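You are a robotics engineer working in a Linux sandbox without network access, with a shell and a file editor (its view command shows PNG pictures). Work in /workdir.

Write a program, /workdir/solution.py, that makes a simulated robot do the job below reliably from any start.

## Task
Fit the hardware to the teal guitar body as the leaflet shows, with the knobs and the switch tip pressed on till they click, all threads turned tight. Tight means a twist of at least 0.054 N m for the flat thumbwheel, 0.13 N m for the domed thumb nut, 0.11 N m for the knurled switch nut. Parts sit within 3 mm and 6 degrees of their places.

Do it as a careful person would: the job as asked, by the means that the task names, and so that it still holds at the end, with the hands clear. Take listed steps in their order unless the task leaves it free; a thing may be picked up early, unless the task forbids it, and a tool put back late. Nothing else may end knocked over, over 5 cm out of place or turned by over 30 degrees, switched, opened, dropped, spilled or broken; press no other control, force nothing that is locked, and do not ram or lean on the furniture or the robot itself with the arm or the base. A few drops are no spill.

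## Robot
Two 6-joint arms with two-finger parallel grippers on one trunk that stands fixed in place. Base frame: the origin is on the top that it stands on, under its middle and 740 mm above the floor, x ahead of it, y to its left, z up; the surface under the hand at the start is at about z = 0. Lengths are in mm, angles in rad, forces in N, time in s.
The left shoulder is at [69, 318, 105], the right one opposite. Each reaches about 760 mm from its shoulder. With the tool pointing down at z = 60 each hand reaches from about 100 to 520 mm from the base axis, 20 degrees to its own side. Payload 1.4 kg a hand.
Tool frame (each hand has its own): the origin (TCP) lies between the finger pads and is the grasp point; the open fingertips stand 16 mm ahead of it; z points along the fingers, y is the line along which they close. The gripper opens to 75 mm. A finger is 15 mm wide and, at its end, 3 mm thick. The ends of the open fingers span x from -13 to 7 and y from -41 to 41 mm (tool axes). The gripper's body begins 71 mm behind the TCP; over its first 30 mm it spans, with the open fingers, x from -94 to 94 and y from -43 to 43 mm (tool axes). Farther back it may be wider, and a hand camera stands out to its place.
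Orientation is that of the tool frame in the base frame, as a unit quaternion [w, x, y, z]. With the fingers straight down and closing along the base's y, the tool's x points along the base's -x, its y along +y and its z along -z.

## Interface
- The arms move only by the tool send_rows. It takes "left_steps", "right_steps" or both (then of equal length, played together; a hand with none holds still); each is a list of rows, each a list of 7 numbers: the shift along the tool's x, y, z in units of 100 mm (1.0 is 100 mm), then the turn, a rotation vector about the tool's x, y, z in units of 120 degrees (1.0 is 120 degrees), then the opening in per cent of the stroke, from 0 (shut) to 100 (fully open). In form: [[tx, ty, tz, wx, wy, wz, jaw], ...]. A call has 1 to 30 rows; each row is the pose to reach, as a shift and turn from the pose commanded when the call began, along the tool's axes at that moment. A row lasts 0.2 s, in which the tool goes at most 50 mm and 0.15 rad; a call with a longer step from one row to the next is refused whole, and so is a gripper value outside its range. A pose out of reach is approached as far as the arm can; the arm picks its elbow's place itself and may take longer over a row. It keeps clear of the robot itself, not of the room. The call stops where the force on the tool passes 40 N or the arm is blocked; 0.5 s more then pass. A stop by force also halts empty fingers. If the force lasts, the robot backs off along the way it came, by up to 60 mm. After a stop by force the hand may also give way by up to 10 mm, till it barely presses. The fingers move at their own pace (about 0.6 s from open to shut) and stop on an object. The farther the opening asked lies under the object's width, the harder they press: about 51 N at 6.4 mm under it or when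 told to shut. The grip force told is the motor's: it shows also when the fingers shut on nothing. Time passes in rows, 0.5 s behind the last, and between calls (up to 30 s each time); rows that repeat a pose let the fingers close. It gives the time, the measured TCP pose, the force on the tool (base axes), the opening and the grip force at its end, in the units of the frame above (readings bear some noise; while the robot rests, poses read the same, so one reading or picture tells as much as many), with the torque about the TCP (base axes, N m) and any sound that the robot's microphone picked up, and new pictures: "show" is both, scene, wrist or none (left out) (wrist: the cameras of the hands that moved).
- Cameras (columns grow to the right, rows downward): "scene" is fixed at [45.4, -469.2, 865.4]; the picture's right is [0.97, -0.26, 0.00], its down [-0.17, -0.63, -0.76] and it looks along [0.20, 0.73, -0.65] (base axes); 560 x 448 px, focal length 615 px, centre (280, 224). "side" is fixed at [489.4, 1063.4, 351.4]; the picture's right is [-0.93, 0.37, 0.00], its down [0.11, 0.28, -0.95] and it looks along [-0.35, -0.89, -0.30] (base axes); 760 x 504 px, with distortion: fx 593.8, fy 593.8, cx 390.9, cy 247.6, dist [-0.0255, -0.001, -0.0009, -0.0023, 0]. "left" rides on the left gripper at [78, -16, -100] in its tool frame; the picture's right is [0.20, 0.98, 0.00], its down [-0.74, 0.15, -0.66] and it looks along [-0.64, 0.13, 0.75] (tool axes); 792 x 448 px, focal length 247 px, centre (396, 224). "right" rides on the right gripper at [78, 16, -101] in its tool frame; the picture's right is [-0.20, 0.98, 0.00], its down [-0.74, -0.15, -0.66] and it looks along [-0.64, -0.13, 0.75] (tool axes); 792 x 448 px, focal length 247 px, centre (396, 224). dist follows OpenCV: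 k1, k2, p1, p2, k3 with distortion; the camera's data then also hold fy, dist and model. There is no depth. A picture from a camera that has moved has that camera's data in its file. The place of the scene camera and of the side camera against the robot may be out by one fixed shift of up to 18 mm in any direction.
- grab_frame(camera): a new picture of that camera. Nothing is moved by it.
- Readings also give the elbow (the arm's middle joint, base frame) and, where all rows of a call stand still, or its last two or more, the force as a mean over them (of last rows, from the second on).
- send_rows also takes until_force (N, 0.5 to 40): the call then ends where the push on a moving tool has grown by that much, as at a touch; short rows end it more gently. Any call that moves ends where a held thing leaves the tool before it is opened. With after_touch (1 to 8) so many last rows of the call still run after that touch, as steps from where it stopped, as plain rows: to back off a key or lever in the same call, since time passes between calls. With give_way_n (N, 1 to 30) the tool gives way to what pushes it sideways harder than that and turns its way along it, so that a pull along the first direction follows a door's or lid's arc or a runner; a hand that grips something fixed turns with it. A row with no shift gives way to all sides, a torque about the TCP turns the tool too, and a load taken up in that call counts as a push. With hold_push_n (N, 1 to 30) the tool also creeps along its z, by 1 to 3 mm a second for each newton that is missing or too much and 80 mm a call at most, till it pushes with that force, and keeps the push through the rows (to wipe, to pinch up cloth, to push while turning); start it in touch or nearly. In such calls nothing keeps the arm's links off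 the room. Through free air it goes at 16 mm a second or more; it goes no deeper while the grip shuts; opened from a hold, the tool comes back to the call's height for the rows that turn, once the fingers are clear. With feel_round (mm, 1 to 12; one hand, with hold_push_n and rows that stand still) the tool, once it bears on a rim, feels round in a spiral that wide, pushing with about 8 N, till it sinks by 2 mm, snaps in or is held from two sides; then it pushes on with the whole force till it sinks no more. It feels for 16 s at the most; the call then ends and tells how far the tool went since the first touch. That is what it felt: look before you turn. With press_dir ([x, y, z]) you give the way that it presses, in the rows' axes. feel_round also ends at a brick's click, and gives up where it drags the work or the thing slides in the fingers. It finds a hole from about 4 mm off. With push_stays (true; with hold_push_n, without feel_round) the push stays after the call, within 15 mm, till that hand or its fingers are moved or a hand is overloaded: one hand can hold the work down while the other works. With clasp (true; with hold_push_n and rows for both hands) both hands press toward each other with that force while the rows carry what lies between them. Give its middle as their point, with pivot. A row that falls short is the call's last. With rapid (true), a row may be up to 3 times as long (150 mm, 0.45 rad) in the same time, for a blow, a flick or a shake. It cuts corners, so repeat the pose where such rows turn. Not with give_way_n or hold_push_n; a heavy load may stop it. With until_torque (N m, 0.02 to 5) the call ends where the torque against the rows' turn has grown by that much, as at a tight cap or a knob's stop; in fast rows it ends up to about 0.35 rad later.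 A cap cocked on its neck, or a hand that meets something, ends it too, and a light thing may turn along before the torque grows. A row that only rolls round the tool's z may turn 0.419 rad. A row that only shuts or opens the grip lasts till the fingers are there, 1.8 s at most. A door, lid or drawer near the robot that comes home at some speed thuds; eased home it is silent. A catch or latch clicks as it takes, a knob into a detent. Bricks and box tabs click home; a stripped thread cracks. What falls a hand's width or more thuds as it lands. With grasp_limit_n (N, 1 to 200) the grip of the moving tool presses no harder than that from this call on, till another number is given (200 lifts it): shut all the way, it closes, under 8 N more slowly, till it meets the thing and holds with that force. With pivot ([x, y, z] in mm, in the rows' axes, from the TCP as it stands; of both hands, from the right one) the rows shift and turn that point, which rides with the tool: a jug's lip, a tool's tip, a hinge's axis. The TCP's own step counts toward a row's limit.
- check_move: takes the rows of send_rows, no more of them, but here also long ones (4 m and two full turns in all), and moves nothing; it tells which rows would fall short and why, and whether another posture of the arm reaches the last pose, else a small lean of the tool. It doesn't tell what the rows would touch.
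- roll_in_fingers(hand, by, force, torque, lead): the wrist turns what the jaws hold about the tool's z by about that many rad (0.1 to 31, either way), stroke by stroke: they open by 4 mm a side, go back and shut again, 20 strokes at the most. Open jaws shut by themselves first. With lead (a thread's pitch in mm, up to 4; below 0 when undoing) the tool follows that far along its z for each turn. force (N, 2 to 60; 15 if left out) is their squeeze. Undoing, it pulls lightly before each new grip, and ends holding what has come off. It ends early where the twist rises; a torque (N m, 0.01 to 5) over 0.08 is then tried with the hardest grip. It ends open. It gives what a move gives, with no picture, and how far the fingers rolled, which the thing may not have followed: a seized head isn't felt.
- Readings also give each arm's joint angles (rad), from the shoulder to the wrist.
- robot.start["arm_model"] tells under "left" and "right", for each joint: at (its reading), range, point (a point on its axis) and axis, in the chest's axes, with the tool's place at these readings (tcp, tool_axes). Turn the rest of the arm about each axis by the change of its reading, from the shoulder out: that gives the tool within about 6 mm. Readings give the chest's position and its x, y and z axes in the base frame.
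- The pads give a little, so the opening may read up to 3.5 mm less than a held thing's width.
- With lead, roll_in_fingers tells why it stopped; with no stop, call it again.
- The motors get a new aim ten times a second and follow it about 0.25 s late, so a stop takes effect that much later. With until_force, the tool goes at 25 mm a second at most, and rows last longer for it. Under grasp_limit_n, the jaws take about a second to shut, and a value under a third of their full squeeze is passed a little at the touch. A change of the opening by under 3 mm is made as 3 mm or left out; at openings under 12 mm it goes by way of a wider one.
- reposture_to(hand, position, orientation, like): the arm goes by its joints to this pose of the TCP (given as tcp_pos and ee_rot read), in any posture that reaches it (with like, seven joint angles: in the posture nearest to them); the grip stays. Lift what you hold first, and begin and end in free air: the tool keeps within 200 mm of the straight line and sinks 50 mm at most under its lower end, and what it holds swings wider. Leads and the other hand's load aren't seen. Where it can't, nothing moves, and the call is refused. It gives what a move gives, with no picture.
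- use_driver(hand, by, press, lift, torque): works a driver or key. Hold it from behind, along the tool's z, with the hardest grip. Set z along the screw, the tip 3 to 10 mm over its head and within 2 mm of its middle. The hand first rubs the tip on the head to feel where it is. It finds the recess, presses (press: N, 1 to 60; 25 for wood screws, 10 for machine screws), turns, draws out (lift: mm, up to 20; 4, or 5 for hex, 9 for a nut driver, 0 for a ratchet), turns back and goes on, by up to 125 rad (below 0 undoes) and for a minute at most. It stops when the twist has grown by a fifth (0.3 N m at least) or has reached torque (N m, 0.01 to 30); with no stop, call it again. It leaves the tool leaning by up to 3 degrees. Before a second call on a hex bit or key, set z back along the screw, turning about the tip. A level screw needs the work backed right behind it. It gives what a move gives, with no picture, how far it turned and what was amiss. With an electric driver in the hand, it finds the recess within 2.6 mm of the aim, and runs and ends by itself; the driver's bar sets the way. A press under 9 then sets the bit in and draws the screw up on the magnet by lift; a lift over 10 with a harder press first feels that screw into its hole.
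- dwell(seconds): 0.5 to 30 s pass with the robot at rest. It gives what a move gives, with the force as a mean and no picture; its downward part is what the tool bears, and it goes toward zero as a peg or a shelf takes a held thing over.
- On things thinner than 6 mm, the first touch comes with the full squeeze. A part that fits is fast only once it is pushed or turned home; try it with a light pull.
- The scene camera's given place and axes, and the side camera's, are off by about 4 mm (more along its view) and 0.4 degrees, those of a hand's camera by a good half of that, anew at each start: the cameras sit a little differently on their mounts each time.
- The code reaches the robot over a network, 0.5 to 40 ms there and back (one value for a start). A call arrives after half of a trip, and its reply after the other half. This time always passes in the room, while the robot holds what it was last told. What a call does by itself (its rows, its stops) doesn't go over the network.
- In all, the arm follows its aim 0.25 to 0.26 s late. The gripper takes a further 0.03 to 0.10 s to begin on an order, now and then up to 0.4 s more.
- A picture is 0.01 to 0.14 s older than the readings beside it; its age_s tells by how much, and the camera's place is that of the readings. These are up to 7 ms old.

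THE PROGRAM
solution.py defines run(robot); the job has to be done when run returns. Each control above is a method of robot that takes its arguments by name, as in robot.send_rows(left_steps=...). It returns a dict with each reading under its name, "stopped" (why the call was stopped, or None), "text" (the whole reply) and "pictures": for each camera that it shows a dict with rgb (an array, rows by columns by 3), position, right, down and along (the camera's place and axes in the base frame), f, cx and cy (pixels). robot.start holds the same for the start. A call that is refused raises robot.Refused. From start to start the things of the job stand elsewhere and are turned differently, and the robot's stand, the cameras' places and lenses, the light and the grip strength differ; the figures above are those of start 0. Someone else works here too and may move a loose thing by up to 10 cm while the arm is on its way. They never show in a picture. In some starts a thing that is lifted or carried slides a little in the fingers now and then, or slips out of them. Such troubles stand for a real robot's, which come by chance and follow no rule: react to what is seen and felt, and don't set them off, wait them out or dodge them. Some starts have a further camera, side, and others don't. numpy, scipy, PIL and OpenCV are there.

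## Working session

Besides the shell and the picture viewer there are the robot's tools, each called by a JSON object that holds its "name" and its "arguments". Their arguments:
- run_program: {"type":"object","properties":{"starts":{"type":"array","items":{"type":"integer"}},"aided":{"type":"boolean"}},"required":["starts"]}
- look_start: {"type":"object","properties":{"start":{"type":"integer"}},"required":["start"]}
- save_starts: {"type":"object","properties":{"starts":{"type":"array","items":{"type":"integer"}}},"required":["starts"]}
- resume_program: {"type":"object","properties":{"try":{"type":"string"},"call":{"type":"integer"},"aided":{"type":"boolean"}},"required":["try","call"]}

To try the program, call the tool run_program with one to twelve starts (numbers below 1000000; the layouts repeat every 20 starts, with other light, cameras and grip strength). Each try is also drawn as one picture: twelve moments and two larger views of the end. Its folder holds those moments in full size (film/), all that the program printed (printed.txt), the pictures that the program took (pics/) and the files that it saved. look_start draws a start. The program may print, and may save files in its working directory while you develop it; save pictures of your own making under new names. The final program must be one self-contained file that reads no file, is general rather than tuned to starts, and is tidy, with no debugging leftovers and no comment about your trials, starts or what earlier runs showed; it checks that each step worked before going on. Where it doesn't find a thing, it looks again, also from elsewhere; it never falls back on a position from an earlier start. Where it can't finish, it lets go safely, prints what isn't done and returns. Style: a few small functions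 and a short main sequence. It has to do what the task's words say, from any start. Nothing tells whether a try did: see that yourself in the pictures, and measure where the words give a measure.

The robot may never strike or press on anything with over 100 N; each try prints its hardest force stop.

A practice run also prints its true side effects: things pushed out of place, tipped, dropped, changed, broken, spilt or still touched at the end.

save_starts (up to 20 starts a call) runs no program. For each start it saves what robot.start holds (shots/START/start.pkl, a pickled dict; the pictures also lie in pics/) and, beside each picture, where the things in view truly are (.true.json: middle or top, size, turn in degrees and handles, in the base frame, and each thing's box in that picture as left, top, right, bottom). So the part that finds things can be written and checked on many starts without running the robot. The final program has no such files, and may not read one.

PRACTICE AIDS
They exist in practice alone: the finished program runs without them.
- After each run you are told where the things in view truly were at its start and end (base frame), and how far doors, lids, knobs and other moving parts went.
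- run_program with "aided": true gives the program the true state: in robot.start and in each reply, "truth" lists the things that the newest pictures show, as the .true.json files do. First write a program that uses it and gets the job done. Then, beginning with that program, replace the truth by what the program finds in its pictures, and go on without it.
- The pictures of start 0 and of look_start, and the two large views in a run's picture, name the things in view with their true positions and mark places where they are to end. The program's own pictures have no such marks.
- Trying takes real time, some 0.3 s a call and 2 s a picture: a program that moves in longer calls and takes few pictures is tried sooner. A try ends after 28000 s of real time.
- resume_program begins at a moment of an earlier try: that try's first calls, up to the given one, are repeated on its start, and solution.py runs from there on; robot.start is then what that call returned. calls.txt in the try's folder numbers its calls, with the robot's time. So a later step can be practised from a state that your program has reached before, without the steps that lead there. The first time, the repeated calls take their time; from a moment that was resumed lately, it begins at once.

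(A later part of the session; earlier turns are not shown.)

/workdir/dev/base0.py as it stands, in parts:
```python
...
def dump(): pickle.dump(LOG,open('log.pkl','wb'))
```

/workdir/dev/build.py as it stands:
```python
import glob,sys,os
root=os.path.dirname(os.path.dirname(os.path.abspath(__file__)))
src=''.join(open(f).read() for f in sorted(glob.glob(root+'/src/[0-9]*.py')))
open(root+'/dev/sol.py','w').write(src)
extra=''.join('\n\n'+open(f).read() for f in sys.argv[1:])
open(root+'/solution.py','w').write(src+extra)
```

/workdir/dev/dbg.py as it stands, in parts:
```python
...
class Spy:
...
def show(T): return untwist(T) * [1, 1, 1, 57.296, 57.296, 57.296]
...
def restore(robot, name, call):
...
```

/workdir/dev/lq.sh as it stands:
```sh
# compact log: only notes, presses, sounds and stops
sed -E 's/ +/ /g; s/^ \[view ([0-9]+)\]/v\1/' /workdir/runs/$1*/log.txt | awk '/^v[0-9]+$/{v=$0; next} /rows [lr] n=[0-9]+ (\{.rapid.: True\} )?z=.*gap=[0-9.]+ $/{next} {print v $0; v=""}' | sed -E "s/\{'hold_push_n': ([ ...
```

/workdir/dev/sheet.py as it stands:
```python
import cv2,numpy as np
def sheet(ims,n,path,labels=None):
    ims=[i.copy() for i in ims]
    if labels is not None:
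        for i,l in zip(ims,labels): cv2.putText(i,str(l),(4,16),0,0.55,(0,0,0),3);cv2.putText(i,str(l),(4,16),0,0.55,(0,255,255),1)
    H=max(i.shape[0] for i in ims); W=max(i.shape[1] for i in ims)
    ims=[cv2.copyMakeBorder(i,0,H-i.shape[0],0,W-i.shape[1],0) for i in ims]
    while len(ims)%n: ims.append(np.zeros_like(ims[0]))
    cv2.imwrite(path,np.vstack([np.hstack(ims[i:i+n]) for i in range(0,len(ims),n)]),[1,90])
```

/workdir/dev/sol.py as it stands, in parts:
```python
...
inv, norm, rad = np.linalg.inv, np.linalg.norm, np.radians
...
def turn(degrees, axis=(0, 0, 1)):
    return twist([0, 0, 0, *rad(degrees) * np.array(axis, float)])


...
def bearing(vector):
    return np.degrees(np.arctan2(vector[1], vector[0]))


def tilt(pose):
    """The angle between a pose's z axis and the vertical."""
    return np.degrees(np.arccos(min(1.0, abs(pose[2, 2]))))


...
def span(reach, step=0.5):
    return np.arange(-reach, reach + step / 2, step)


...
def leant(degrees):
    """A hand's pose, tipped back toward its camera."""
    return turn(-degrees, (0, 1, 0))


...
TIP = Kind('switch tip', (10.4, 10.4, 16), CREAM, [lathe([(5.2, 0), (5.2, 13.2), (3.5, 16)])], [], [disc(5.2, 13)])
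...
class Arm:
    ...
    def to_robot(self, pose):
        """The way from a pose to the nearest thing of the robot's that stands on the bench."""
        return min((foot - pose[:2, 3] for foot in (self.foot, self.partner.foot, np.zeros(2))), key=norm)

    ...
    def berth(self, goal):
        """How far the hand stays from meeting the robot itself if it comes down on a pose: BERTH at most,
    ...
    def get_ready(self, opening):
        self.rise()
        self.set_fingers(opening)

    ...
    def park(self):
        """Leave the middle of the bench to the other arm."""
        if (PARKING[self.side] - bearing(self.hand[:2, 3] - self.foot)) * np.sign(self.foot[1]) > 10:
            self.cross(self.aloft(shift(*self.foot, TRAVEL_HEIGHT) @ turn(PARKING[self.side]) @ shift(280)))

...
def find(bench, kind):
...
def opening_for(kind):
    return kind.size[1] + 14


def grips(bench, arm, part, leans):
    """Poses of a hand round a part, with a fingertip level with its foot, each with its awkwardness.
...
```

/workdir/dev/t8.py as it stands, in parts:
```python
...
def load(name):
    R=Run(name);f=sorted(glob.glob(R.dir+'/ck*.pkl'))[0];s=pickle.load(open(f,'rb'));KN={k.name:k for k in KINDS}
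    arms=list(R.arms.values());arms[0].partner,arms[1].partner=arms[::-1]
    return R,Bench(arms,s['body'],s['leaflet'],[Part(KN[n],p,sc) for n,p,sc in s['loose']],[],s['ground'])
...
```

```bash
cd /workdir/dev; sed -n 556,575p /tmp/050_start212.txt | grep -v "cpu" | cut -c1-150 | head -9; echo;  sed -n 554,572p /tmp/050_start213.txt | grep -v "cpu" | cut -c1-150 | head; sed -n 18,41p /tmp/050_start213.txt | cut -c1-100; grep -a -n "CHECKPOINT 788" -A14 ../runs/050_start212/log.txt | cut -c1-160; python3 - <<'P'
import cv2,numpy as np
ims=[cv2.imread(f'/workdir/runs/050_start212/v{k:03d}.png') for k in (188,189,190,191)]
cv2.imwrite('/tmp/a.png',np.vstack([np.hstack(ims[k:k+2]) for k in (0,2)]))
P
```

```text
v258 spot [159.05 -60.22 5.58 0.01 0.01 -23.4 ] score 0.85 moved [ 2.01 -3.01] 0
 #1017 t=1279.0 rows r n=5 push3 z=19.1 Fz=4.0 gap=22.9 
v259 part [159.21 -59. 4.2 0. -0. -23.37] like 0.79
 landed True [0.3 1.04]
v260 held [-0.3 0. -0.02] [ -0.15 0. -0.02 0.02 -0. 180. ] like 0.59 sup 0.75
CHECKPOINT 1021 11 switch tip held
 ease 0.3421517772171532 96
v261 body [ 335.18 -134.93 41.29 -0.71 -0.33 -0.14] edges 240 sup 0.87
 held [-0.15 0. -0.02] [ -0.05 0.01 -0.02 0.02 -0. 180. ] like 0.96 sup 1.00

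 arm right 0
v28 cpu 2.0
v29 cpu 2.0
v30orange knob [193.19 316.58 -0.18 0. 0. 12.2 ] 0.9751790720438392
orange knob [268.53 417.05 0.22 0. 0. -34.97] 0.9776543746837053
gold pickup [282.31 313.08 -1.01 0. 0. 86.81] 0.9547107785040957
thumbwheel [170.32 396.26 -0.15 0. 0. 61.48] 0.9613128807771814
thumbwheel [204.92 472.05 0.03 0. 0. 13.94] 0.9622946971985712
switch nut [404.62 419.86 -0.02 0. 0. 61.58] 0.9755868153071274
black knob [340.69 497.43 -0.11 0. 0. 13.93] 0.9561854862281064
ring [399.28 308.83 -0.82 0. 0. 76.84] 0.9608024933895193
washer [328.84 415.2 0.42 0. 0. 82.38] 0.9733272194891662
bridge [ 504.7 430.68 -0.19 0. 0. -111.92] 0.97424150357438
ring [498. 297.79 -1.56 0. 0. 86.09] 0.9046407654112721
domed nut [291.5 506.06 0.19 0. 0. 152.1 ] 0.8904852155749673
tailpiece [619.97 449.48 -0.22 0. 0. 95.59] 0.9441871612214617
black knob [457.39 506.49 -0.05 0. 0. 25.53] 0.9410045862067062
black pickup [166.35 223.78 1.28 0. 0. 99.67] 0.8752233634504815
jack plate [400.07 508.49 0.46 0. 0. 89.97] 0.8856179139494155
domed nut [336.79 357.33 0.08 0. 0. 61.58] 0.8405493257062171
switch tip [107.71 194.05 -0.04 0. 0. -34.97] 0.8274228537292901
tailpiece [167.59 604.12 0.24 0. 0. 176.87] 0.6613475053670759
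CHECKPOINT 63 0 jack plate 
 arm left 0
 cpu 2.3
1160:CHECKPOINT 788 11 switch tip 
1161-    arm right 0
1162-  #789 t=959.5 rows l n=1  z=127.6 Fz=-0.7 gap=74.8 
1163-  #790 t=960.3 rows r n=1  z=127.2 Fz=-2.0 gap=22.9 
1164-  #791 t=962.2 rows r n=6  z=126.0 Fz=-0.1 gap=22.9 
1165-  #792 t=966.4 rows l n=18  z=135.9 Fz=-1.6 gap=74.8 
1166-  [view 171]
1167-  cpu 1.0
1168-  #794 t=968.5 rows l n=3  z=137.0 Fz=0.7 gap=74.8 
1169-  [view 172]
1170-  cpu 0.8
1171-  #796 t=970.8 rows l n=5  z=138.0 Fz=0.7 gap=74.8 
1172-  [view 173]
1173-  cpu 1.0
1174-  #798 t=973.5 rows l n=6  z=135.7 Fz=0.9 gap=74.8 
```

View /tmp/a.png

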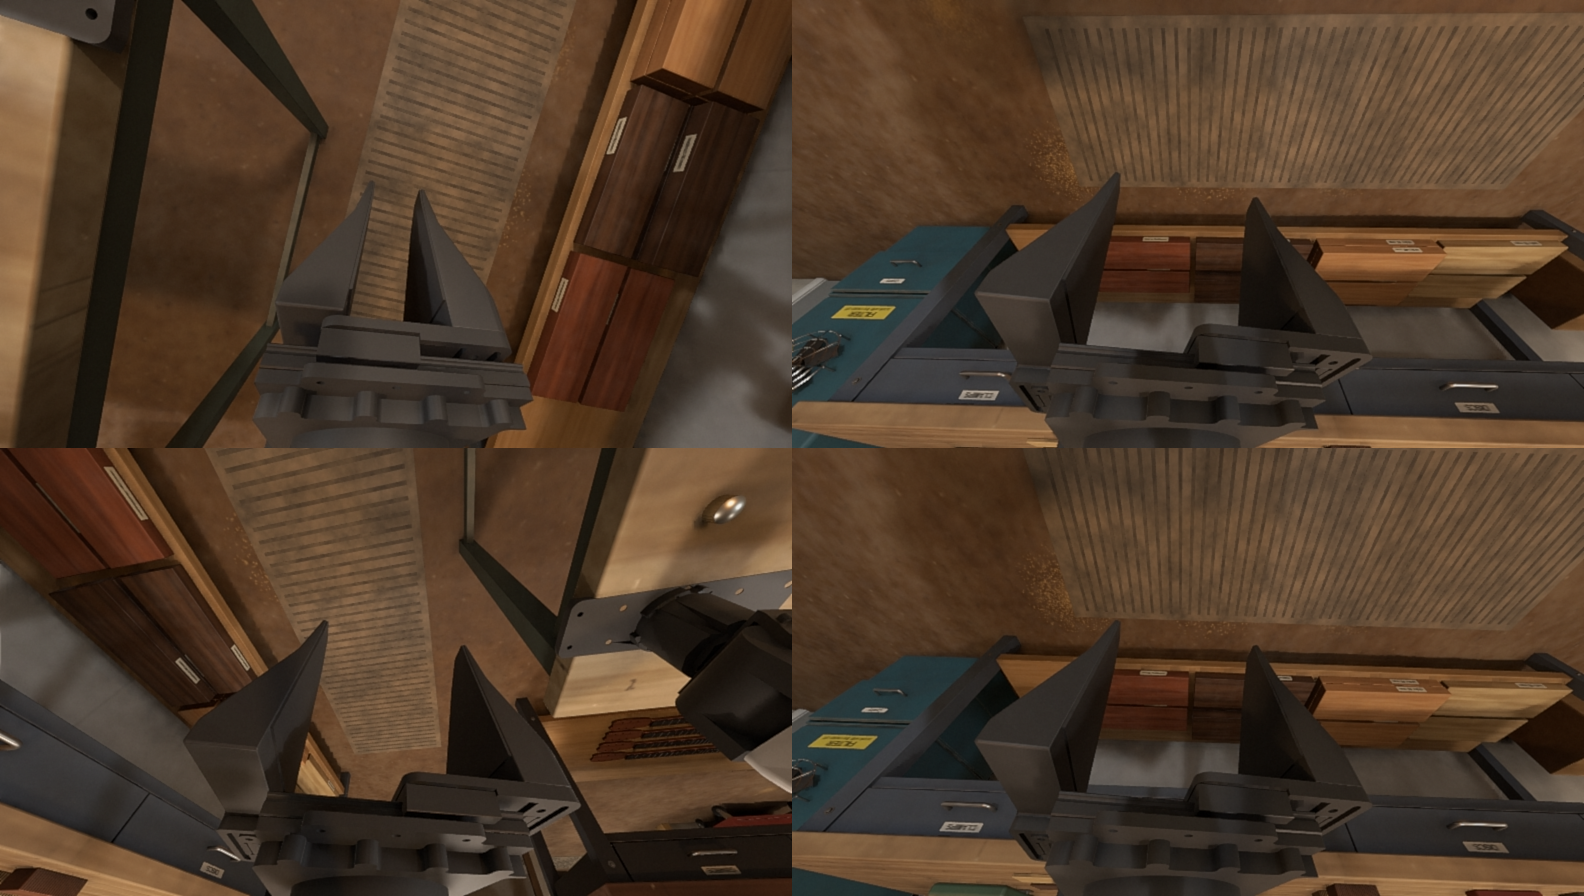

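```bash
cd /workdir/dev; grep -a "switch tip \[" ../runs/*_start{12,32,52,72,92,112,13,33,53,73,93,113,133}/log.txt 2>/dev/null | cut -c1-130; sed -n 556,575p /tmp/050_start213.txt | cut -c1-150;  for s in 113 133; do f=$(ls -d ../runs/*_start$s | tail -1); bash lq.sh $(basename $f) | grep -A12 "CHECKPOINT .* 11 switch tip $" | cut -c1-130; done; cat det5.py | head -40; cat rep.py
```

```text
../runs/026_start53/log.txt:switch tip [108.55 192.85  -0.04   0.     0.   -93.28] 0.7208206739609018
../runs/027_start73/log.txt:switch tip [110.67 190.8   -0.06   0.     0.   -93.89] 0.8077979861516292
../runs/039_start73/log.txt:switch tip [107.97 194.71  -0.05   0.     0.   -35.36] 0.9003569444559638
../runs/040_start73/log.txt:switch tip [106.88 194.76  -0.05   0.     0.   -36.19] 0.8626885989263472
../runs/033_start93/log.txt:switch tip [108.91 192.54  -0.08   0.     0.   -93.41] 0.855890903078882
../runs/035_start93/log.txt:switch tip [107.45 194.76  -0.07   0.     0.   -35.71] 0.8872064328915366
../runs/036_start113/log.txt:switch tip [107.22 194.46  -0.09   0.     0.   -36.08] 0.9331762026173203
../runs/038_start133/log.txt:switch tip [107.67 194.71  -0.06   0.     0.   -34.54] 0.8929741613784413
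../runs/042_start133/log.txt:switch tip [109.02 190.54  -0.04   0.     0.   -93.46] 0.8243704652319666
../runs/043_start133/log.txt:switch tip [107.67 193.64  -0.05   0.     0.   -35.69] 0.9098841960061779
../runs/043_start133/log.txt:switch tip [107.67 193.64  -0.05   0.     0.   -35.69] 0.9098841960061779
v242 cpu 0.8
v243 cpu 0.9
v244 cpu 0.8
v245 cpu 0.9
v246 cpu 1.0
v247 cpu 1.0
v248 cpu 1.0
v249 cpu 1.0
v250 cpu 0.9
v251 cpu 0.8
v252 cpu 0.8
v253 cpu 0.9
v254 cpu 0.8
v255 cpu 0.8
v256 cpu 0.8
v257 cpu 0.8
v258 cpu 4.2
 cpu 4.6
v259 spot [109.28 192.03 1.35 -0.01 -0. 0.02] score 0.95 moved [ 1.64 -1.54] 0
 #7556 t=1760.3 rows l n=5 push3 z=36.2 Fz=5.0 gap=24.1 
CHECKPOINT 770 11 switch tip 
 arm right 0
 cpu 0.7
 cpu 3.5
 cpu 2.8
TROUBLE the switch tip is out of reach
 arm right 0
 cpu 0.7
v190 cpu 3.2
 cpu 2.3
v191 spot [108.18 192.59 1.91 -0. -0. -0. ] score 0.93 moved [ 1.69 -2.55] 0
 #3463 t=1183.4 rows l n=5 push3 z=36.2 Fz=2.8 gap=24.2 
v192 part [107.36 190.99 4.02 0. -0. -27.04] like 0.82
CHECKPOINT 1004 11 switch tip 
KNOCK switch tip
 cpu 3.0
 cpu 2.9
v206 spot [108.32 191.05 3.36 0. -0. -0.01] score 0.92 moved [ 0.65 -2.59] 0
 #2332 t=1258.8 rows l n=5 push3 z=37.5 Fz=4.0 gap=23.0 
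v207 part [106.91 190.39 5.11 0. -0. -35.69] like 0.83
 landed True [-0.8 1.93]
 #2346 t=1268.3 rows l n=6 push3 z=13.3 Fz=5.3 gap=9.0 
 set down [151.39 123.13 8.75 -18.03 -68.98 -26.23]
v212 dropped [(90, 147.0, 130.0, 4.0, 0.94), (90, 147.0, 131.0, 4.0, 0.94), (90, 147.0, 130.0, 4.0, 0.94), (90, 148.0, 130.0, 4.0,
ROUND switch tip views 208 212 seen (90, array([146.66, 129.74]), 0.94) truth []
 arm right 0
from rep import *
from multiprocessing import Pool
cv2.setNumThreads(1)
KN={k.name:k for k in KINDS}
def job(name):
    R=Run(name);out=[]
    for k in range(R.ncal+1,R.n+1):
        v=R.view(k);c=apply(v.arm.hand,[10,0,0])[:2]
        out+=[(k,p.kind.name,p.pose,p.score) for p in parts_in(v,KINDS,c,200)]
    return out
if __name__=='__main__':
    if len(sys.argv)<2:
        t=time.time()
        with Pool(2) as p:C=dict(zip(SURV,p.map(job,SURV)))
        pickle.dump(C,open('det5.pkl','wb'));print(time.time()-t)
    C=pickle.load(open('det5.pkl','rb'))
    for name in SURV:
        S=[Part(KN[n],P,s) for k,n,P,s in C[name]];parts=sift(S);T=truth(int(name.split('start')[1]));used=set();bad=[]
        for p in parts:
            m=[j for j,(kn,P,h) in enumerate(T) if kn==p.kind.name and norm(P[:2,3]-p.place)<22]
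            if m and m[0] not in used:used.add(m[0])
            else:bad.append((p.kind.name,p.place.round().astype(int).tolist(),round(float(p.score),2),sum(q.kind is p.kind and norm(q.place-p.place)<12 for q in S)))
        print(name,len(T),'missed',[(T[j][0],T[j][1][:2,3].tolist()) for j in range(len(T)) if j not in used],'\n    other',bad)
from sol import *
from sheet import sheet
import pickle,glob,time,sys,re
np.set_printoptions(precision=2,suppress=True,linewidth=200)
def show(T): return untwist(T)*[1,1,1,57.296,57.296,57.296]
class Rob: pass
class Run:
    def __init__(s,name):
        s.dir=glob.glob(f'../runs/{name}*')[0];r=Rob();r.start=pickle.load(open(s.dir+'/start.pkl','rb'));s.arms={h:Arm(r,h) for h in('left','right')}
        try:
            s.body,cal,s.ncal=pickle.load(open(s.dir+'/cal.pkl','rb'))
            for a,(e,m) in zip(s.arms.values(),cal):a.errors,a.mount=e,m
        except FileNotFoundError: pass
        s.n=len(glob.glob(s.dir+'/v*.png'))
    def view(s,k,asrun=False):
        d=pickle.load(open(f'{s.dir}/v{k:03d}.pkl','rb'));a=s.arms[d['side']];j=np.zeros(7);j[JOINTS]=d['joints']
        a.reply={a.side+'_joint angles':j,a.side+'_finger_gap':d['gap']}
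        rgb=cv2.imread(f'{s.dir}/v{k:03d}.png')[:,:,::-1];v=View(dict(rgb=rgb,f=247.4,cx=396,cy=224),a);v.rgb=rgb;v.arm=a;v.d=d;return v
def canvas(v,s=1,gamma=1):return cv2.resize(np.ascontiguousarray((255*(v.rgb[:,:,::-1]/255.)**gamma).astype(np.uint8)),None,fx=s,fy=s,interpolation=cv2.INTER_CUBIC)
def dots(im,v,shape,T,s=1,col=(0,0,255),screens=(),body=False):
    P,n=v.outline(shape,T,screens,body)
    for u in (v.project(T,P)+.5)*s-.5: cv2.circle(im,tuple(np.round(u*16).astype(int)),8 if s<3 else 14,col,-1,cv2.LINE_AA,4)
import json
NAMES={'open black pickup':'black pickup','cream pickup ring':'ring','covered gold pickup':'gold pickup','saddle bridge':'bridge','tailpiece':'tailpiece','jack plate':'jack plate','cream switch washer':'washer','flat thumbwheel':'thumbwheel','domed thumb nut':'domed nut','black knob':'black knob','orange knob':'orange knob'}
def truth(start):
    out={}
    for f in glob.glob(f'../shots/{start%20}/pics/*.true.json'):
        for t in json.load(open(f))['things']:
            if t['name'] in NAMES: out[(t['name'],*t['centre'])]=(NAMES[t['name']],shift(*t['centre'][:2])@turn(t['yaw']+(90 if t['size'][1]>t['size'][0]+5 else 0)),t['size'][2])
    return list(out.values())
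SURV=[f'012_start{s}' for s in(21,22,24,25,27,28,29,30)]+['011_start3','011_start6']
def startof(R):return int(R.dir.split('start')[-1])
```

```bash
cd /workdir/dev; cat > e_ag.py <<'P'
import collections
def run(robot):
    raw = robot; robot = Spy(robot)
    bench, k = restore(robot, '050_start213', 713)
    part = find(bench, TIP); print(show(part.pose), [show(a.hand) for a in bench.arms])
    texts = []
    cm = raw.check_move
    class R2(Spy):
        def check_move(s, **k):
            r = cm(**k); texts.append(r['text']); return r
    for a in bench.arms: a.robot = R2(raw)
    out = []
    for arm in bench.arms:
        arm.get_ready(opening_for(TIP)); arm.partner.park()
        way = arm.to_robot(part.pose) if norm(part.place - arm.foot) < 400 else part.place - arm.foot
        for back, aside in itertools.product(span(48, 12), span(36, 12)):
            for cost, hand in grips(bench, arm, part, [(back, aside)]):
                if hand[:2, 2] @ way > 0: continue
                n = len(texts); b = arm.berth(hand)
                roll = (bearing((hand @ inv(turn(aside, (1, 0, 0)) @ leant(back)))[:3, 0]) - bearing(part.place - arm.foot) + 180) % 360 - 180
                out.append((arm.side, back, aside, round(roll), cost + tilt(hand), b, texts[-1] if len(texts) > n else 'ik'))
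    pickle.dump(out, open('/tmp/ag.pkl', 'wb'))
P
python3 build.py dbg.py e_ag.py
```

```text
(no output)
```

{"name": "resume_program", "arguments": {"try": "050_start213", "call": 713}}

```text
start 213: the program ran to its end; ended at 935 s after 702 calls; force stops 0; side effects: none; picture: runs/051_start213/film.png
truly, at the start (base frame, mm): open black pickup middle [148.0, 227.0, 13.0], turned 12.0 degrees; cream pickup ring middle [377.0, 322.0, 4.0], turned -11.0 degrees; covered gold pickup middle [261.0, 321.0, 13.0], turned 0.0 degrees; cream pickup ring middle [474.0, 318.0, 4.0], turned -1.0 degrees; saddle bridge middle [476.0, 449.0, 7.0], turned -19.0 degrees; tailpiece middle [591.0, 473.0, 7.0], turned 10.0 degrees; jack plate middle [369.0, 520.0, 9.0], turned -85.0 degrees; cream switch washer middle [301.0, 425.0, 2.0], turned -92.0 degrees; flat thumbwheel middle [147.0, 397.0, 3.0], turned -101.0 degrees; domed thumb nut middle [261.0, 511.0, 7.0], turned -60.0 degrees; flat thumbwheel middle [178.0, 471.0, 3.0], turned -75.0 degrees; domed thumb nut middle [313.0, 367.0, 7.0], turned -75.0 degrees; black knob middle [423.0, 522.0, 8.0], turned -119.0 degrees; black knob middle [310.0, 503.0, 8.0], turned -104.0 degrees; orange knob middle [171.0, 319.0, 8.0], turned -87.0 degrees; orange knob middle [240.0, 419.0, 8.0], turned -100.0 degrees
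truly, at the end (base frame, mm): open black pickup middle [344.0, -11.0, 42.0], turned -90.0 degrees; cream pickup ring middle [344.0, 65.0, 47.0], turned -89.0 degrees; covered gold pickup middle [344.0, 66.0, 42.0], turned -90.0 degrees; cream pickup ring middle [343.0, -11.0, 47.0], turned 90.0 degrees; saddle bridge middle [344.0, 112.0, 58.0], turned -90.0 degrees; tailpiece middle [344.0, 154.0, 50.0], turned 90.0 degrees; jack plate middle [266.0, 33.0, 40.0], turned 89.0 degrees; cream switch washer middle [416.0, -24.0, 45.0], turned -52.0 degrees; flat thumbwheel middle [307.0, 111.0, 48.0], turned 60.0 degrees; domed thumb nut middle [261.0, 511.0, 7.0], turned -60.0 degrees; flat thumbwheel middle [381.0, 111.0, 48.0], turned 120.0 degrees; domed thumb nut middle [313.0, 367.0, 7.0], turned -75.0 degrees; black knob middle [423.0, 522.0, 8.0], turned -119.0 degrees; black knob middle [310.0, 503.0, 8.0], turned -104.0 degrees; orange knob middle [171.0, 319.0, 8.0], turned -87.0 degrees; orange knob middle [240.0, 419.0, 8.0], turned -100.0 degrees
[107.71 194.05  -0.04   0.     0.   -34.97] [array([329.32,  99.75,  79.12,  -0.2 ,   0.14,  -2.46]), array([ 338.85, -300.04,  108.35,    0.48,    0.14,    0.3 ])]
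```

```bash
cd /workdir/dev; python3 - <<'P'
import pickle,collections,re,numpy as np
out=pickle.load(open('/tmp/ag.pkl','rb'))
for side in('left','right'):
    o=[x for x in out if x[0]==side];print(side,len(o))
    c=collections.Counter(re.sub(r'[\d.]+ mm|[\d.]+ rad','',(re.search(r'short: (row \d+)[^(]*\(([^;)]*)',x[6]) or [0,0,0])[0] if 'short:' in x[6] else x[6][:40])[:130] for x in o)
    for k,v in c.most_common(9):print('  ',v,k)
    for x in sorted([x for x in o if x[5]>-1],key=lambda x:x[4]+4*(12-x[5]))[:14]:print('    ',x[1:4],round(x[4]),x[5])
print([x[6] for x in out if 'short' in x[6]][0][:700])
P
```

```text
left 499
   198 ik
   166 short: row 7, 8, 9, 10, 11, 12 (row 7: the arm would meet the robot's body
   103 short: row 8, 9, 10, 11, 12 (row 8: the arm would meet the robot's body
   9 short: row 6, 7, 8, 9, 10, 11, 12 (row 6: the arm would meet the robot's body
   7 short: row 12 (row 12: the arm would meet the robot's body
   6 short: row 11, 12 (row 11: the arm would meet the robot's body
   4 every row is in reach
   3 short: row 8, 11, 12 (row 8: the arm would meet the robot's body
   2 short: row 8, 12 (row 8: the arm would meet the robot's body
     (np.float64(-24.0), np.float64(12.0), 31) 72 4.0
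     (np.float64(-12.0), np.float64(36.0), 31) 74 4.0
     (np.float64(-24.0), np.float64(0.0), 31) 245 8.0
     (np.float64(-36.0), np.float64(12.0), 16) 4434 8.0
     (np.float64(-36.0), np.float64(0.0), 46) 4849 8.0
     (np.float64(-36.0), np.float64(-12.0), 46) 4859 8.0
     (np.float64(-36.0), np.float64(-24.0), 46) 4876 4.0
     (np.float64(-48.0), np.float64(-24.0), 46) 5479 8.0
     (np.float64(-48.0), np.float64(-12.0), 46) 5507 12.0
     (np.float64(-48.0), np.float64(0.0), 46) 5534 12.0
     (np.float64(-36.0), np.float64(0.0), 16) 13584 8.0
     (np.float64(-36.0), np.float64(12.0), 31) 59251 8.0
     (np.float64(-36.0), np.float64(0.0), 31) 62594 12.0
     (np.float64(-36.0), np.float64(-12.0), 31) 63548 4.0
right 499
   288 short: row 7, 8, 9, 10, 11, 12 (row 7: the arm would meet the robot's body
   102 ik
   93 short: row 8, 9, 10, 11, 12 (row 8: the arm would meet the robot's body
   13 short: row 6, 7, 8, 9, 10, 11, 12 (row 6: the arm would meet the robot's body
   2 short: row 8, 12 (row 8: the arm would meet the robot's body
   1 every row is in reach
     (np.float64(-48.0), np.float64(0.0), -104) 5535 12.0
left hand would fall short: row 8, 9, 10, 11, 12 (row 8: the arm would meet the robot's body; short by 21.0 mm and 0.0 rad; no clear posture reaches the last pose from here; it does with the tool turned by [0.244, -0.471, -0.035] rad about the base axes)
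```

```bash
cd /workdir; ls; ls dev | head -100; wc -l src/*
```

```text
dev
pics
runs
shots
solution.py
solution_clean_v1.py
src
src_lowcarry
src_v10
src_v3
src_v4
src_v5
src_v6
src_v7
src_v8
src_v9
start0
view
base0.py
body0.pkl
body0.py
build.py
bundle.py
cover.pkl
cover.py
cover2.py
cover3.py
crops.py
crops2.py
dbg.py
det1.pkl
det1.py
det2.pkl
det2.py
det3.py
det4.py
det5.pkl
det5.py
dims.py
e_ag.py
e_drop.py
e_drop2.py
e_feel.py
e_grip.py
e_mech.py
e_near.py
e_res.py
e_ret.py
e_right.py
e_screw.py
e_self.py
e_servo.py
e_strip.py
e_survey.py
e_topple.py
ed.py
ed50.py
ed51.py
ed52.py
ed53.py
edg.py
eng.py
evd.py
evlr.py
evrest.py
exp_fric.py
feat.py
final.py
fing.pkl
finger.py
finger2.py
fingermask.py
fric.py
geo.py
held.py
hv.py
j1.py
j2.py
j3.py
j4.py
kcal.py
kin.py
lf.py
lg.sh
lnd.py
lq.sh
m1.py
m2.py
mask0.npy
mont.py
offs.py
ov.py
ovb.py
pr.py
reach.py
rect.py
refit.py
refit2.py
rep.py
res.sh
rim0.py
rim1.py
rim2.py
rim3.py
rim4.py
s1.py
sheet.py
sm.sh
sol.py
steps.py
sub.py
sy.py
sy2.py
t1.py
t10.py
t2.py
t3.py
t4.py
   98 src/10_geometry.py
  205 src/20_shapes.py
  187 src/30_vision.py
  274 src/40_arm.py
   99 src/50_body.py
  112 src/60_parts.py
  330 src/70_fetch.py
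  225 src/80_fit.py
  120 src/90_main.py
 1650 total
```

```bash
cd /workdir/src; cat 80_fit.py
```

```text
# ------------------------------------------------------------------ fitting parts to the body

FIRST_TURN = 120
SCREW_LEAN = 12.0     # brings the wrist over the fingertips, so that the arm stays still while the hand turns
SCREW_REACH = 445.0   # further out, the hand wanders as it turns


def see_body(bench, arm, covered=()):
    """Bring the body's pose up to date by a look at its features, of which parts may cover some."""
    view = arm.look()
    hidden = view.hidden.copy()
    if arm.load:
        view.hide([arm.load.kind.volume()], inv(arm.mount) @ arm.load.pose)
    screens = [apply(part.pose, part.kind.volume()) for part in [*bench.fitted, *covered]]
    guess = inv(view.camera) @ shift(*bench.body[:2, 3], BODY_HEIGHT) @ turn(bearing(bench.body[:3, 0]))
    fit = view.fit(CAVITIES + PEGS, guess, spread(3, 3, 1.5, 0.5, 1), (8, 6, 4, 3, 2, 2), screens, True)
    log('    body', show(view.camera @ fit.pose), 'edges %d sup %.2f' % (fit.edges, fit.support))
    if fit.support < 0.5:
        fit = fit_body(view, spot_body(view), screens)
        log('    BODY', show(view.camera @ fit.pose), 'edges %d sup %.2f' % (fit.edges, fit.support))
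    if fit.support < 0.5 or fit.edges < 25:
        raise Trouble('the body is not seen clearly')
    bench.body, view.hidden = view.camera @ fit.pose, hidden
    return view


def placing(bench, arm, step, held):
    """How easily an arm puts a part in its place, and the turn of the part about the vertical that suits it best."""
    yaws = np.arange(0, 360, 12 if step.kind.round else 180)
    ease = np.full(len(yaws), -1.0)
    for k, yaw in enumerate(yaws):
        hand = bench.body @ step.pose(step.entry + 5) @ turn(yaw) @ inv(held)
        out = hand[:2, 3] - arm.foot
        joints = arm.joints_for(hand) if hand[:2, 0] @ out > -0.5 * norm(out) and norm(out) < 560 else None
        if joints is not None:
            ease[k] = min((joints - arm.limits[:, 0]).min(), (arm.limits[:, 1] - joints).min())
    if step.starts_on_top:
        ease = np.min([np.roll(ease, k) for k in range(FIRST_TURN // 12 + 1)], axis=0)
    return ease.max(), yaws[ease.argmax()]


def choose_arm(bench, step):
    """The arm for a step, and how far its hand has to be tipped back to reach."""
    place = apply(bench.body, [*step.at, 0])[:2]
    arms = sorted(bench.arms, key=lambda arm: max(norm(place - arm.foot), SCREW_REACH) if step.torque else 0)
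    for lean, arm in itertools.product((0, SCREW_LEAN, 20), arms):
        if placing(bench, arm, step, inv(shift(z=step.kind.grip) @ leant(lean)))[0] > 0.06:
            return arm, lean
    raise Trouble(f'the place of the {step.kind.name} is out of reach')


def load_on_body(bench, arm, step):
    """Where the held part is, from its place on the body's top."""
    return (inv(bench.body @ step.pose(0)) @ arm.hand @ arm.load.pose)[:3, 3]


def catches(bench, arm, step):
    """Start a held nut on its thread, and try it with a light pull."""
    axis = shift(*(arm.hand @ arm.load.pose)[:3, 3])
    poses = [axis @ turn(-angle) @ inv(axis) @ arm.hand for angle in range(8, FIRST_TURN + 1, 8)]
    arm.move(*poses, **arm.bearing_down(3))
    see_body(bench, arm)
    before = load_on_body(bench, arm, step)
    arm.move(shift(z=14) @ arm.hand, step=3.6)
    see_body(bench, arm)
    log('    pull', before, load_on_body(bench, arm, step))
    return load_on_body(bench, arm, step)[2] - before[2] < 2.2


def goes_on(bench, arm, step):
    """Whether a part that has been set down on its place has found its peg or cavity."""
    depth = step.entry - load_on_body(bench, arm, step)[2]
    if step.starts_on_top:
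        return depth > -1.3 and catches(bench, arm, step)
    if step.clicks or not 1 < depth < 3.5:
        return depth > 1
    arm.press(5, 4)
    return step.entry - load_on_body(bench, arm, step)[2] > 3.5


def likeliest_offset(misses, play):
    """Where a part with some play most likely goes on, from where it is seen to belong, after some misses."""
    grid = np.array(list(itertools.product(span(4), repeat=2)))
    belief = (1 + norm(grid, axis=1) ** 2) ** -2
    for miss in misses:
        belief *= 1 - 0.9 * np.exp(-(norm(grid - miss, axis=1) / play) ** 4)
    return grid[(np.exp(-norm(grid[:, None] - grid, axis=2) ** 2 / 1.6) @ belief).argmax()]


def insert(bench, arm, step):
    """Carry the held part to its place, and try till it goes on there."""
    yaw = placing(bench, arm, step, arm.load.pose)[1]
    log('    ease', *placing(bench, arm, step, arm.load.pose))
    misses, play = [], 0.45 if step.kind is JACK else 1.1

    def aim():
        place = bench.body @ step.pose(step.entry + 3) @ shift(*likeliest_offset(misses, play))
        return place @ turn(yaw) @ inv(arm.load.pose)

    def sight():
        see_load(arm, see_body(bench, arm))

    arm.go_over(aim())
    arm.load.pose = see_load(arm, see_body(bench, arm), 1.5)
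    while len(misses) < 12:
        arm.steer(aim, sight)
        arm.clicked = False
        arm.press(4, 4)
        see_body(bench, arm)
        offset = load_on_body(bench, arm, step)[:2]
        log('    AT', likeliest_offset(misses, play), load_on_body(bench, arm, step))
        if goes_on(bench, arm, step):
            return
        misses.append(offset)
    raise Trouble(f'the {step.kind.name} does not go on')


def lower(bench, arm, step):
    """Let a part down as far as the hand can go with it."""
    for _ in range(4):
        before = load_on_body(bench, arm, step)[2]
        if before < max(step.seat, -step.kind.grip) + 2 or arm.clicked:
            return
        arm.press(5, int(np.clip((before - step.seat) / 2, 3, 10)))
        log('    at', load_on_body(bench, arm, step))
        if before - load_on_body(bench, arm, step)[2] < 1:
            return


def click_on(arm):
    """Press ever harder, till there is a click."""
    for force in (9, 15, 22, 30, 30):
        if not arm.clicked:
            arm.press(force, 6)
            log('    at', arm.hand[2, 3], arm.force)
    if not arm.clicked:
        with contextlib.suppress(Trouble):
            arm.move(shift(z=-8) @ arm.hand, step=2)
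    arm.press(2, 3)


def press_home(bench, arm, step):
    """Press on the top of a part that stands on its place, with the fingertips."""
    kind = step.kind
    arm.opening = {RING: 40, WASHER: 20}.get(kind, 0)
    under = shift(z=-kind.size[2])
    yaw = placing(bench, arm, step, under @ leant(-SCREW_LEAN))[1]
    arm.go_over(bench.body @ step.pose(0) @ turn(yaw))
    see_body(bench, arm)
    hand = step.pose(step.entry + 3) @ turn(yaw) @ inv(under) @ leant(SCREW_LEAN)
    arm.steer(lambda: bench.body @ hand, lambda: see_body(bench, arm))
    arm.clicked = False
    arm.press(8, 9)
    if step.clicks:
        click_on(arm)
    let_go(arm, arm.opening)


def stroke_of(bench, arm, step):
    """The longest clockwise series of hand poses round a nut that an arm can go through."""
    centre = apply(bench.body, [*step.at, step.seat + 0.3 * step.kind.size[2] + 0.7])
    outward = bearing(centre[:2] - arm.foot)
    poses = [shift(*centre) @ turn(outward - roll) @ leant(SCREW_LEAN) for roll in span(112, 16)]
    runs = itertools.groupby(poses, key=lambda pose: arm.joints_for(pose, 0.025) is not None)
    stroke = max((list(run) for reachable, run in runs if reachable), key=len, default=[])
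    if len(stroke) < 4:
        raise Trouble(f'the place of the {step.kind.name} is out of reach')
    return stroke


def screw(bench, arm, step):
    """Run a nut down its thread, stroke by stroke, till it is tight."""
    nut, turned, stops = Part(step.kind, step.pose(step.seat + 2)), 0, 0
    arm.load = None
    while turned < 10 * 360:
        stroke = stroke_of(bench, arm, step)
        here = np.argmin([norm(untwist(inv(pose) @ arm.hand)[3:]) for pose in stroke])
        arm.set_fingers(step.kind.size[1] + 11)
        arm.move(*[shift(z=3) @ pose for pose in stroke[here:0:-1]], stroke[0], rapid=True)
        see_body(bench, arm, [nut])
        stroke = stroke_of(bench, arm, step)
        for _ in range(3):
            off = (inv(stroke[0]) @ arm.hand)[:3, 3]
            log('    off', off)
            if norm(off[:2]) > 10:
                raise Trouble(f'the fingers have strayed from the {step.kind.name}')
            if (abs(off) < [2.5, 3, 1.3]).all():
                break
            arm.move(stroke[0], step=1.5)
        arm.set_fingers(0)
        if abs(arm.gap + 1.5 - step.kind.size[1]) > 3.5:
            raise Trouble(f'the {step.kind.name} came off')
        before = arm.joints[5]
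        arm.move(*stroke[1:], rapid=True, until_torque=1.6 * step.torque + 0.05)
        last = np.degrees(abs(arm.joints[5] - before))
        turned, stops = turned + last, stops + 1 if arm.reply['stopped'] else 0
        log('    turned', last, turned, arm.reply[arm.side + '_wrist_torque'], show(inv(bench.body @ step.pose(0)) @ arm.hand))
        if stops > 1 and last < 30:
            return
    raise Trouble(f'the {step.kind.name} does not get tight')


def screw_again(bench, arm, step):
    """Come down round a nut that is on its thread, and screw it tight."""
    arm.opening = step.kind.size[1] + 11
    arm.go_over(stroke_of(bench, arm, step)[0])
    see_body(bench, arm)
    arm.steer(lambda: stroke_of(bench, arm, step)[0], lambda: see_body(bench, arm))
    screw(bench, arm, step)
    let_go(arm, step.kind.size[1] + 9)


def seen_height(bench, view, step):
    """How well a view shows a part on its place, and at what height."""
    kind, found = step.kind, []
    play = 0.3 if kind.round else 0.7
    for height in np.arange(step.seat, step.entry + 3, 2.5):
        shape = [np.maximum(solid, [-999, -999, -height]) for solid in kind.shape]
        guess = inv(view.camera) @ bench.body @ step.pose(height)
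        pose = view.fit(shape, guess, spread(play, play, 1.5, 1, 0.01 if kind.round else 1), (3, 2, 2)).pose
        found.append((view.agreement(shape, pose).mean(), (inv(bench.body) @ view.camera @ pose)[2, 3]))
    log('    sits', np.array(found).T)
    return max(found)
```

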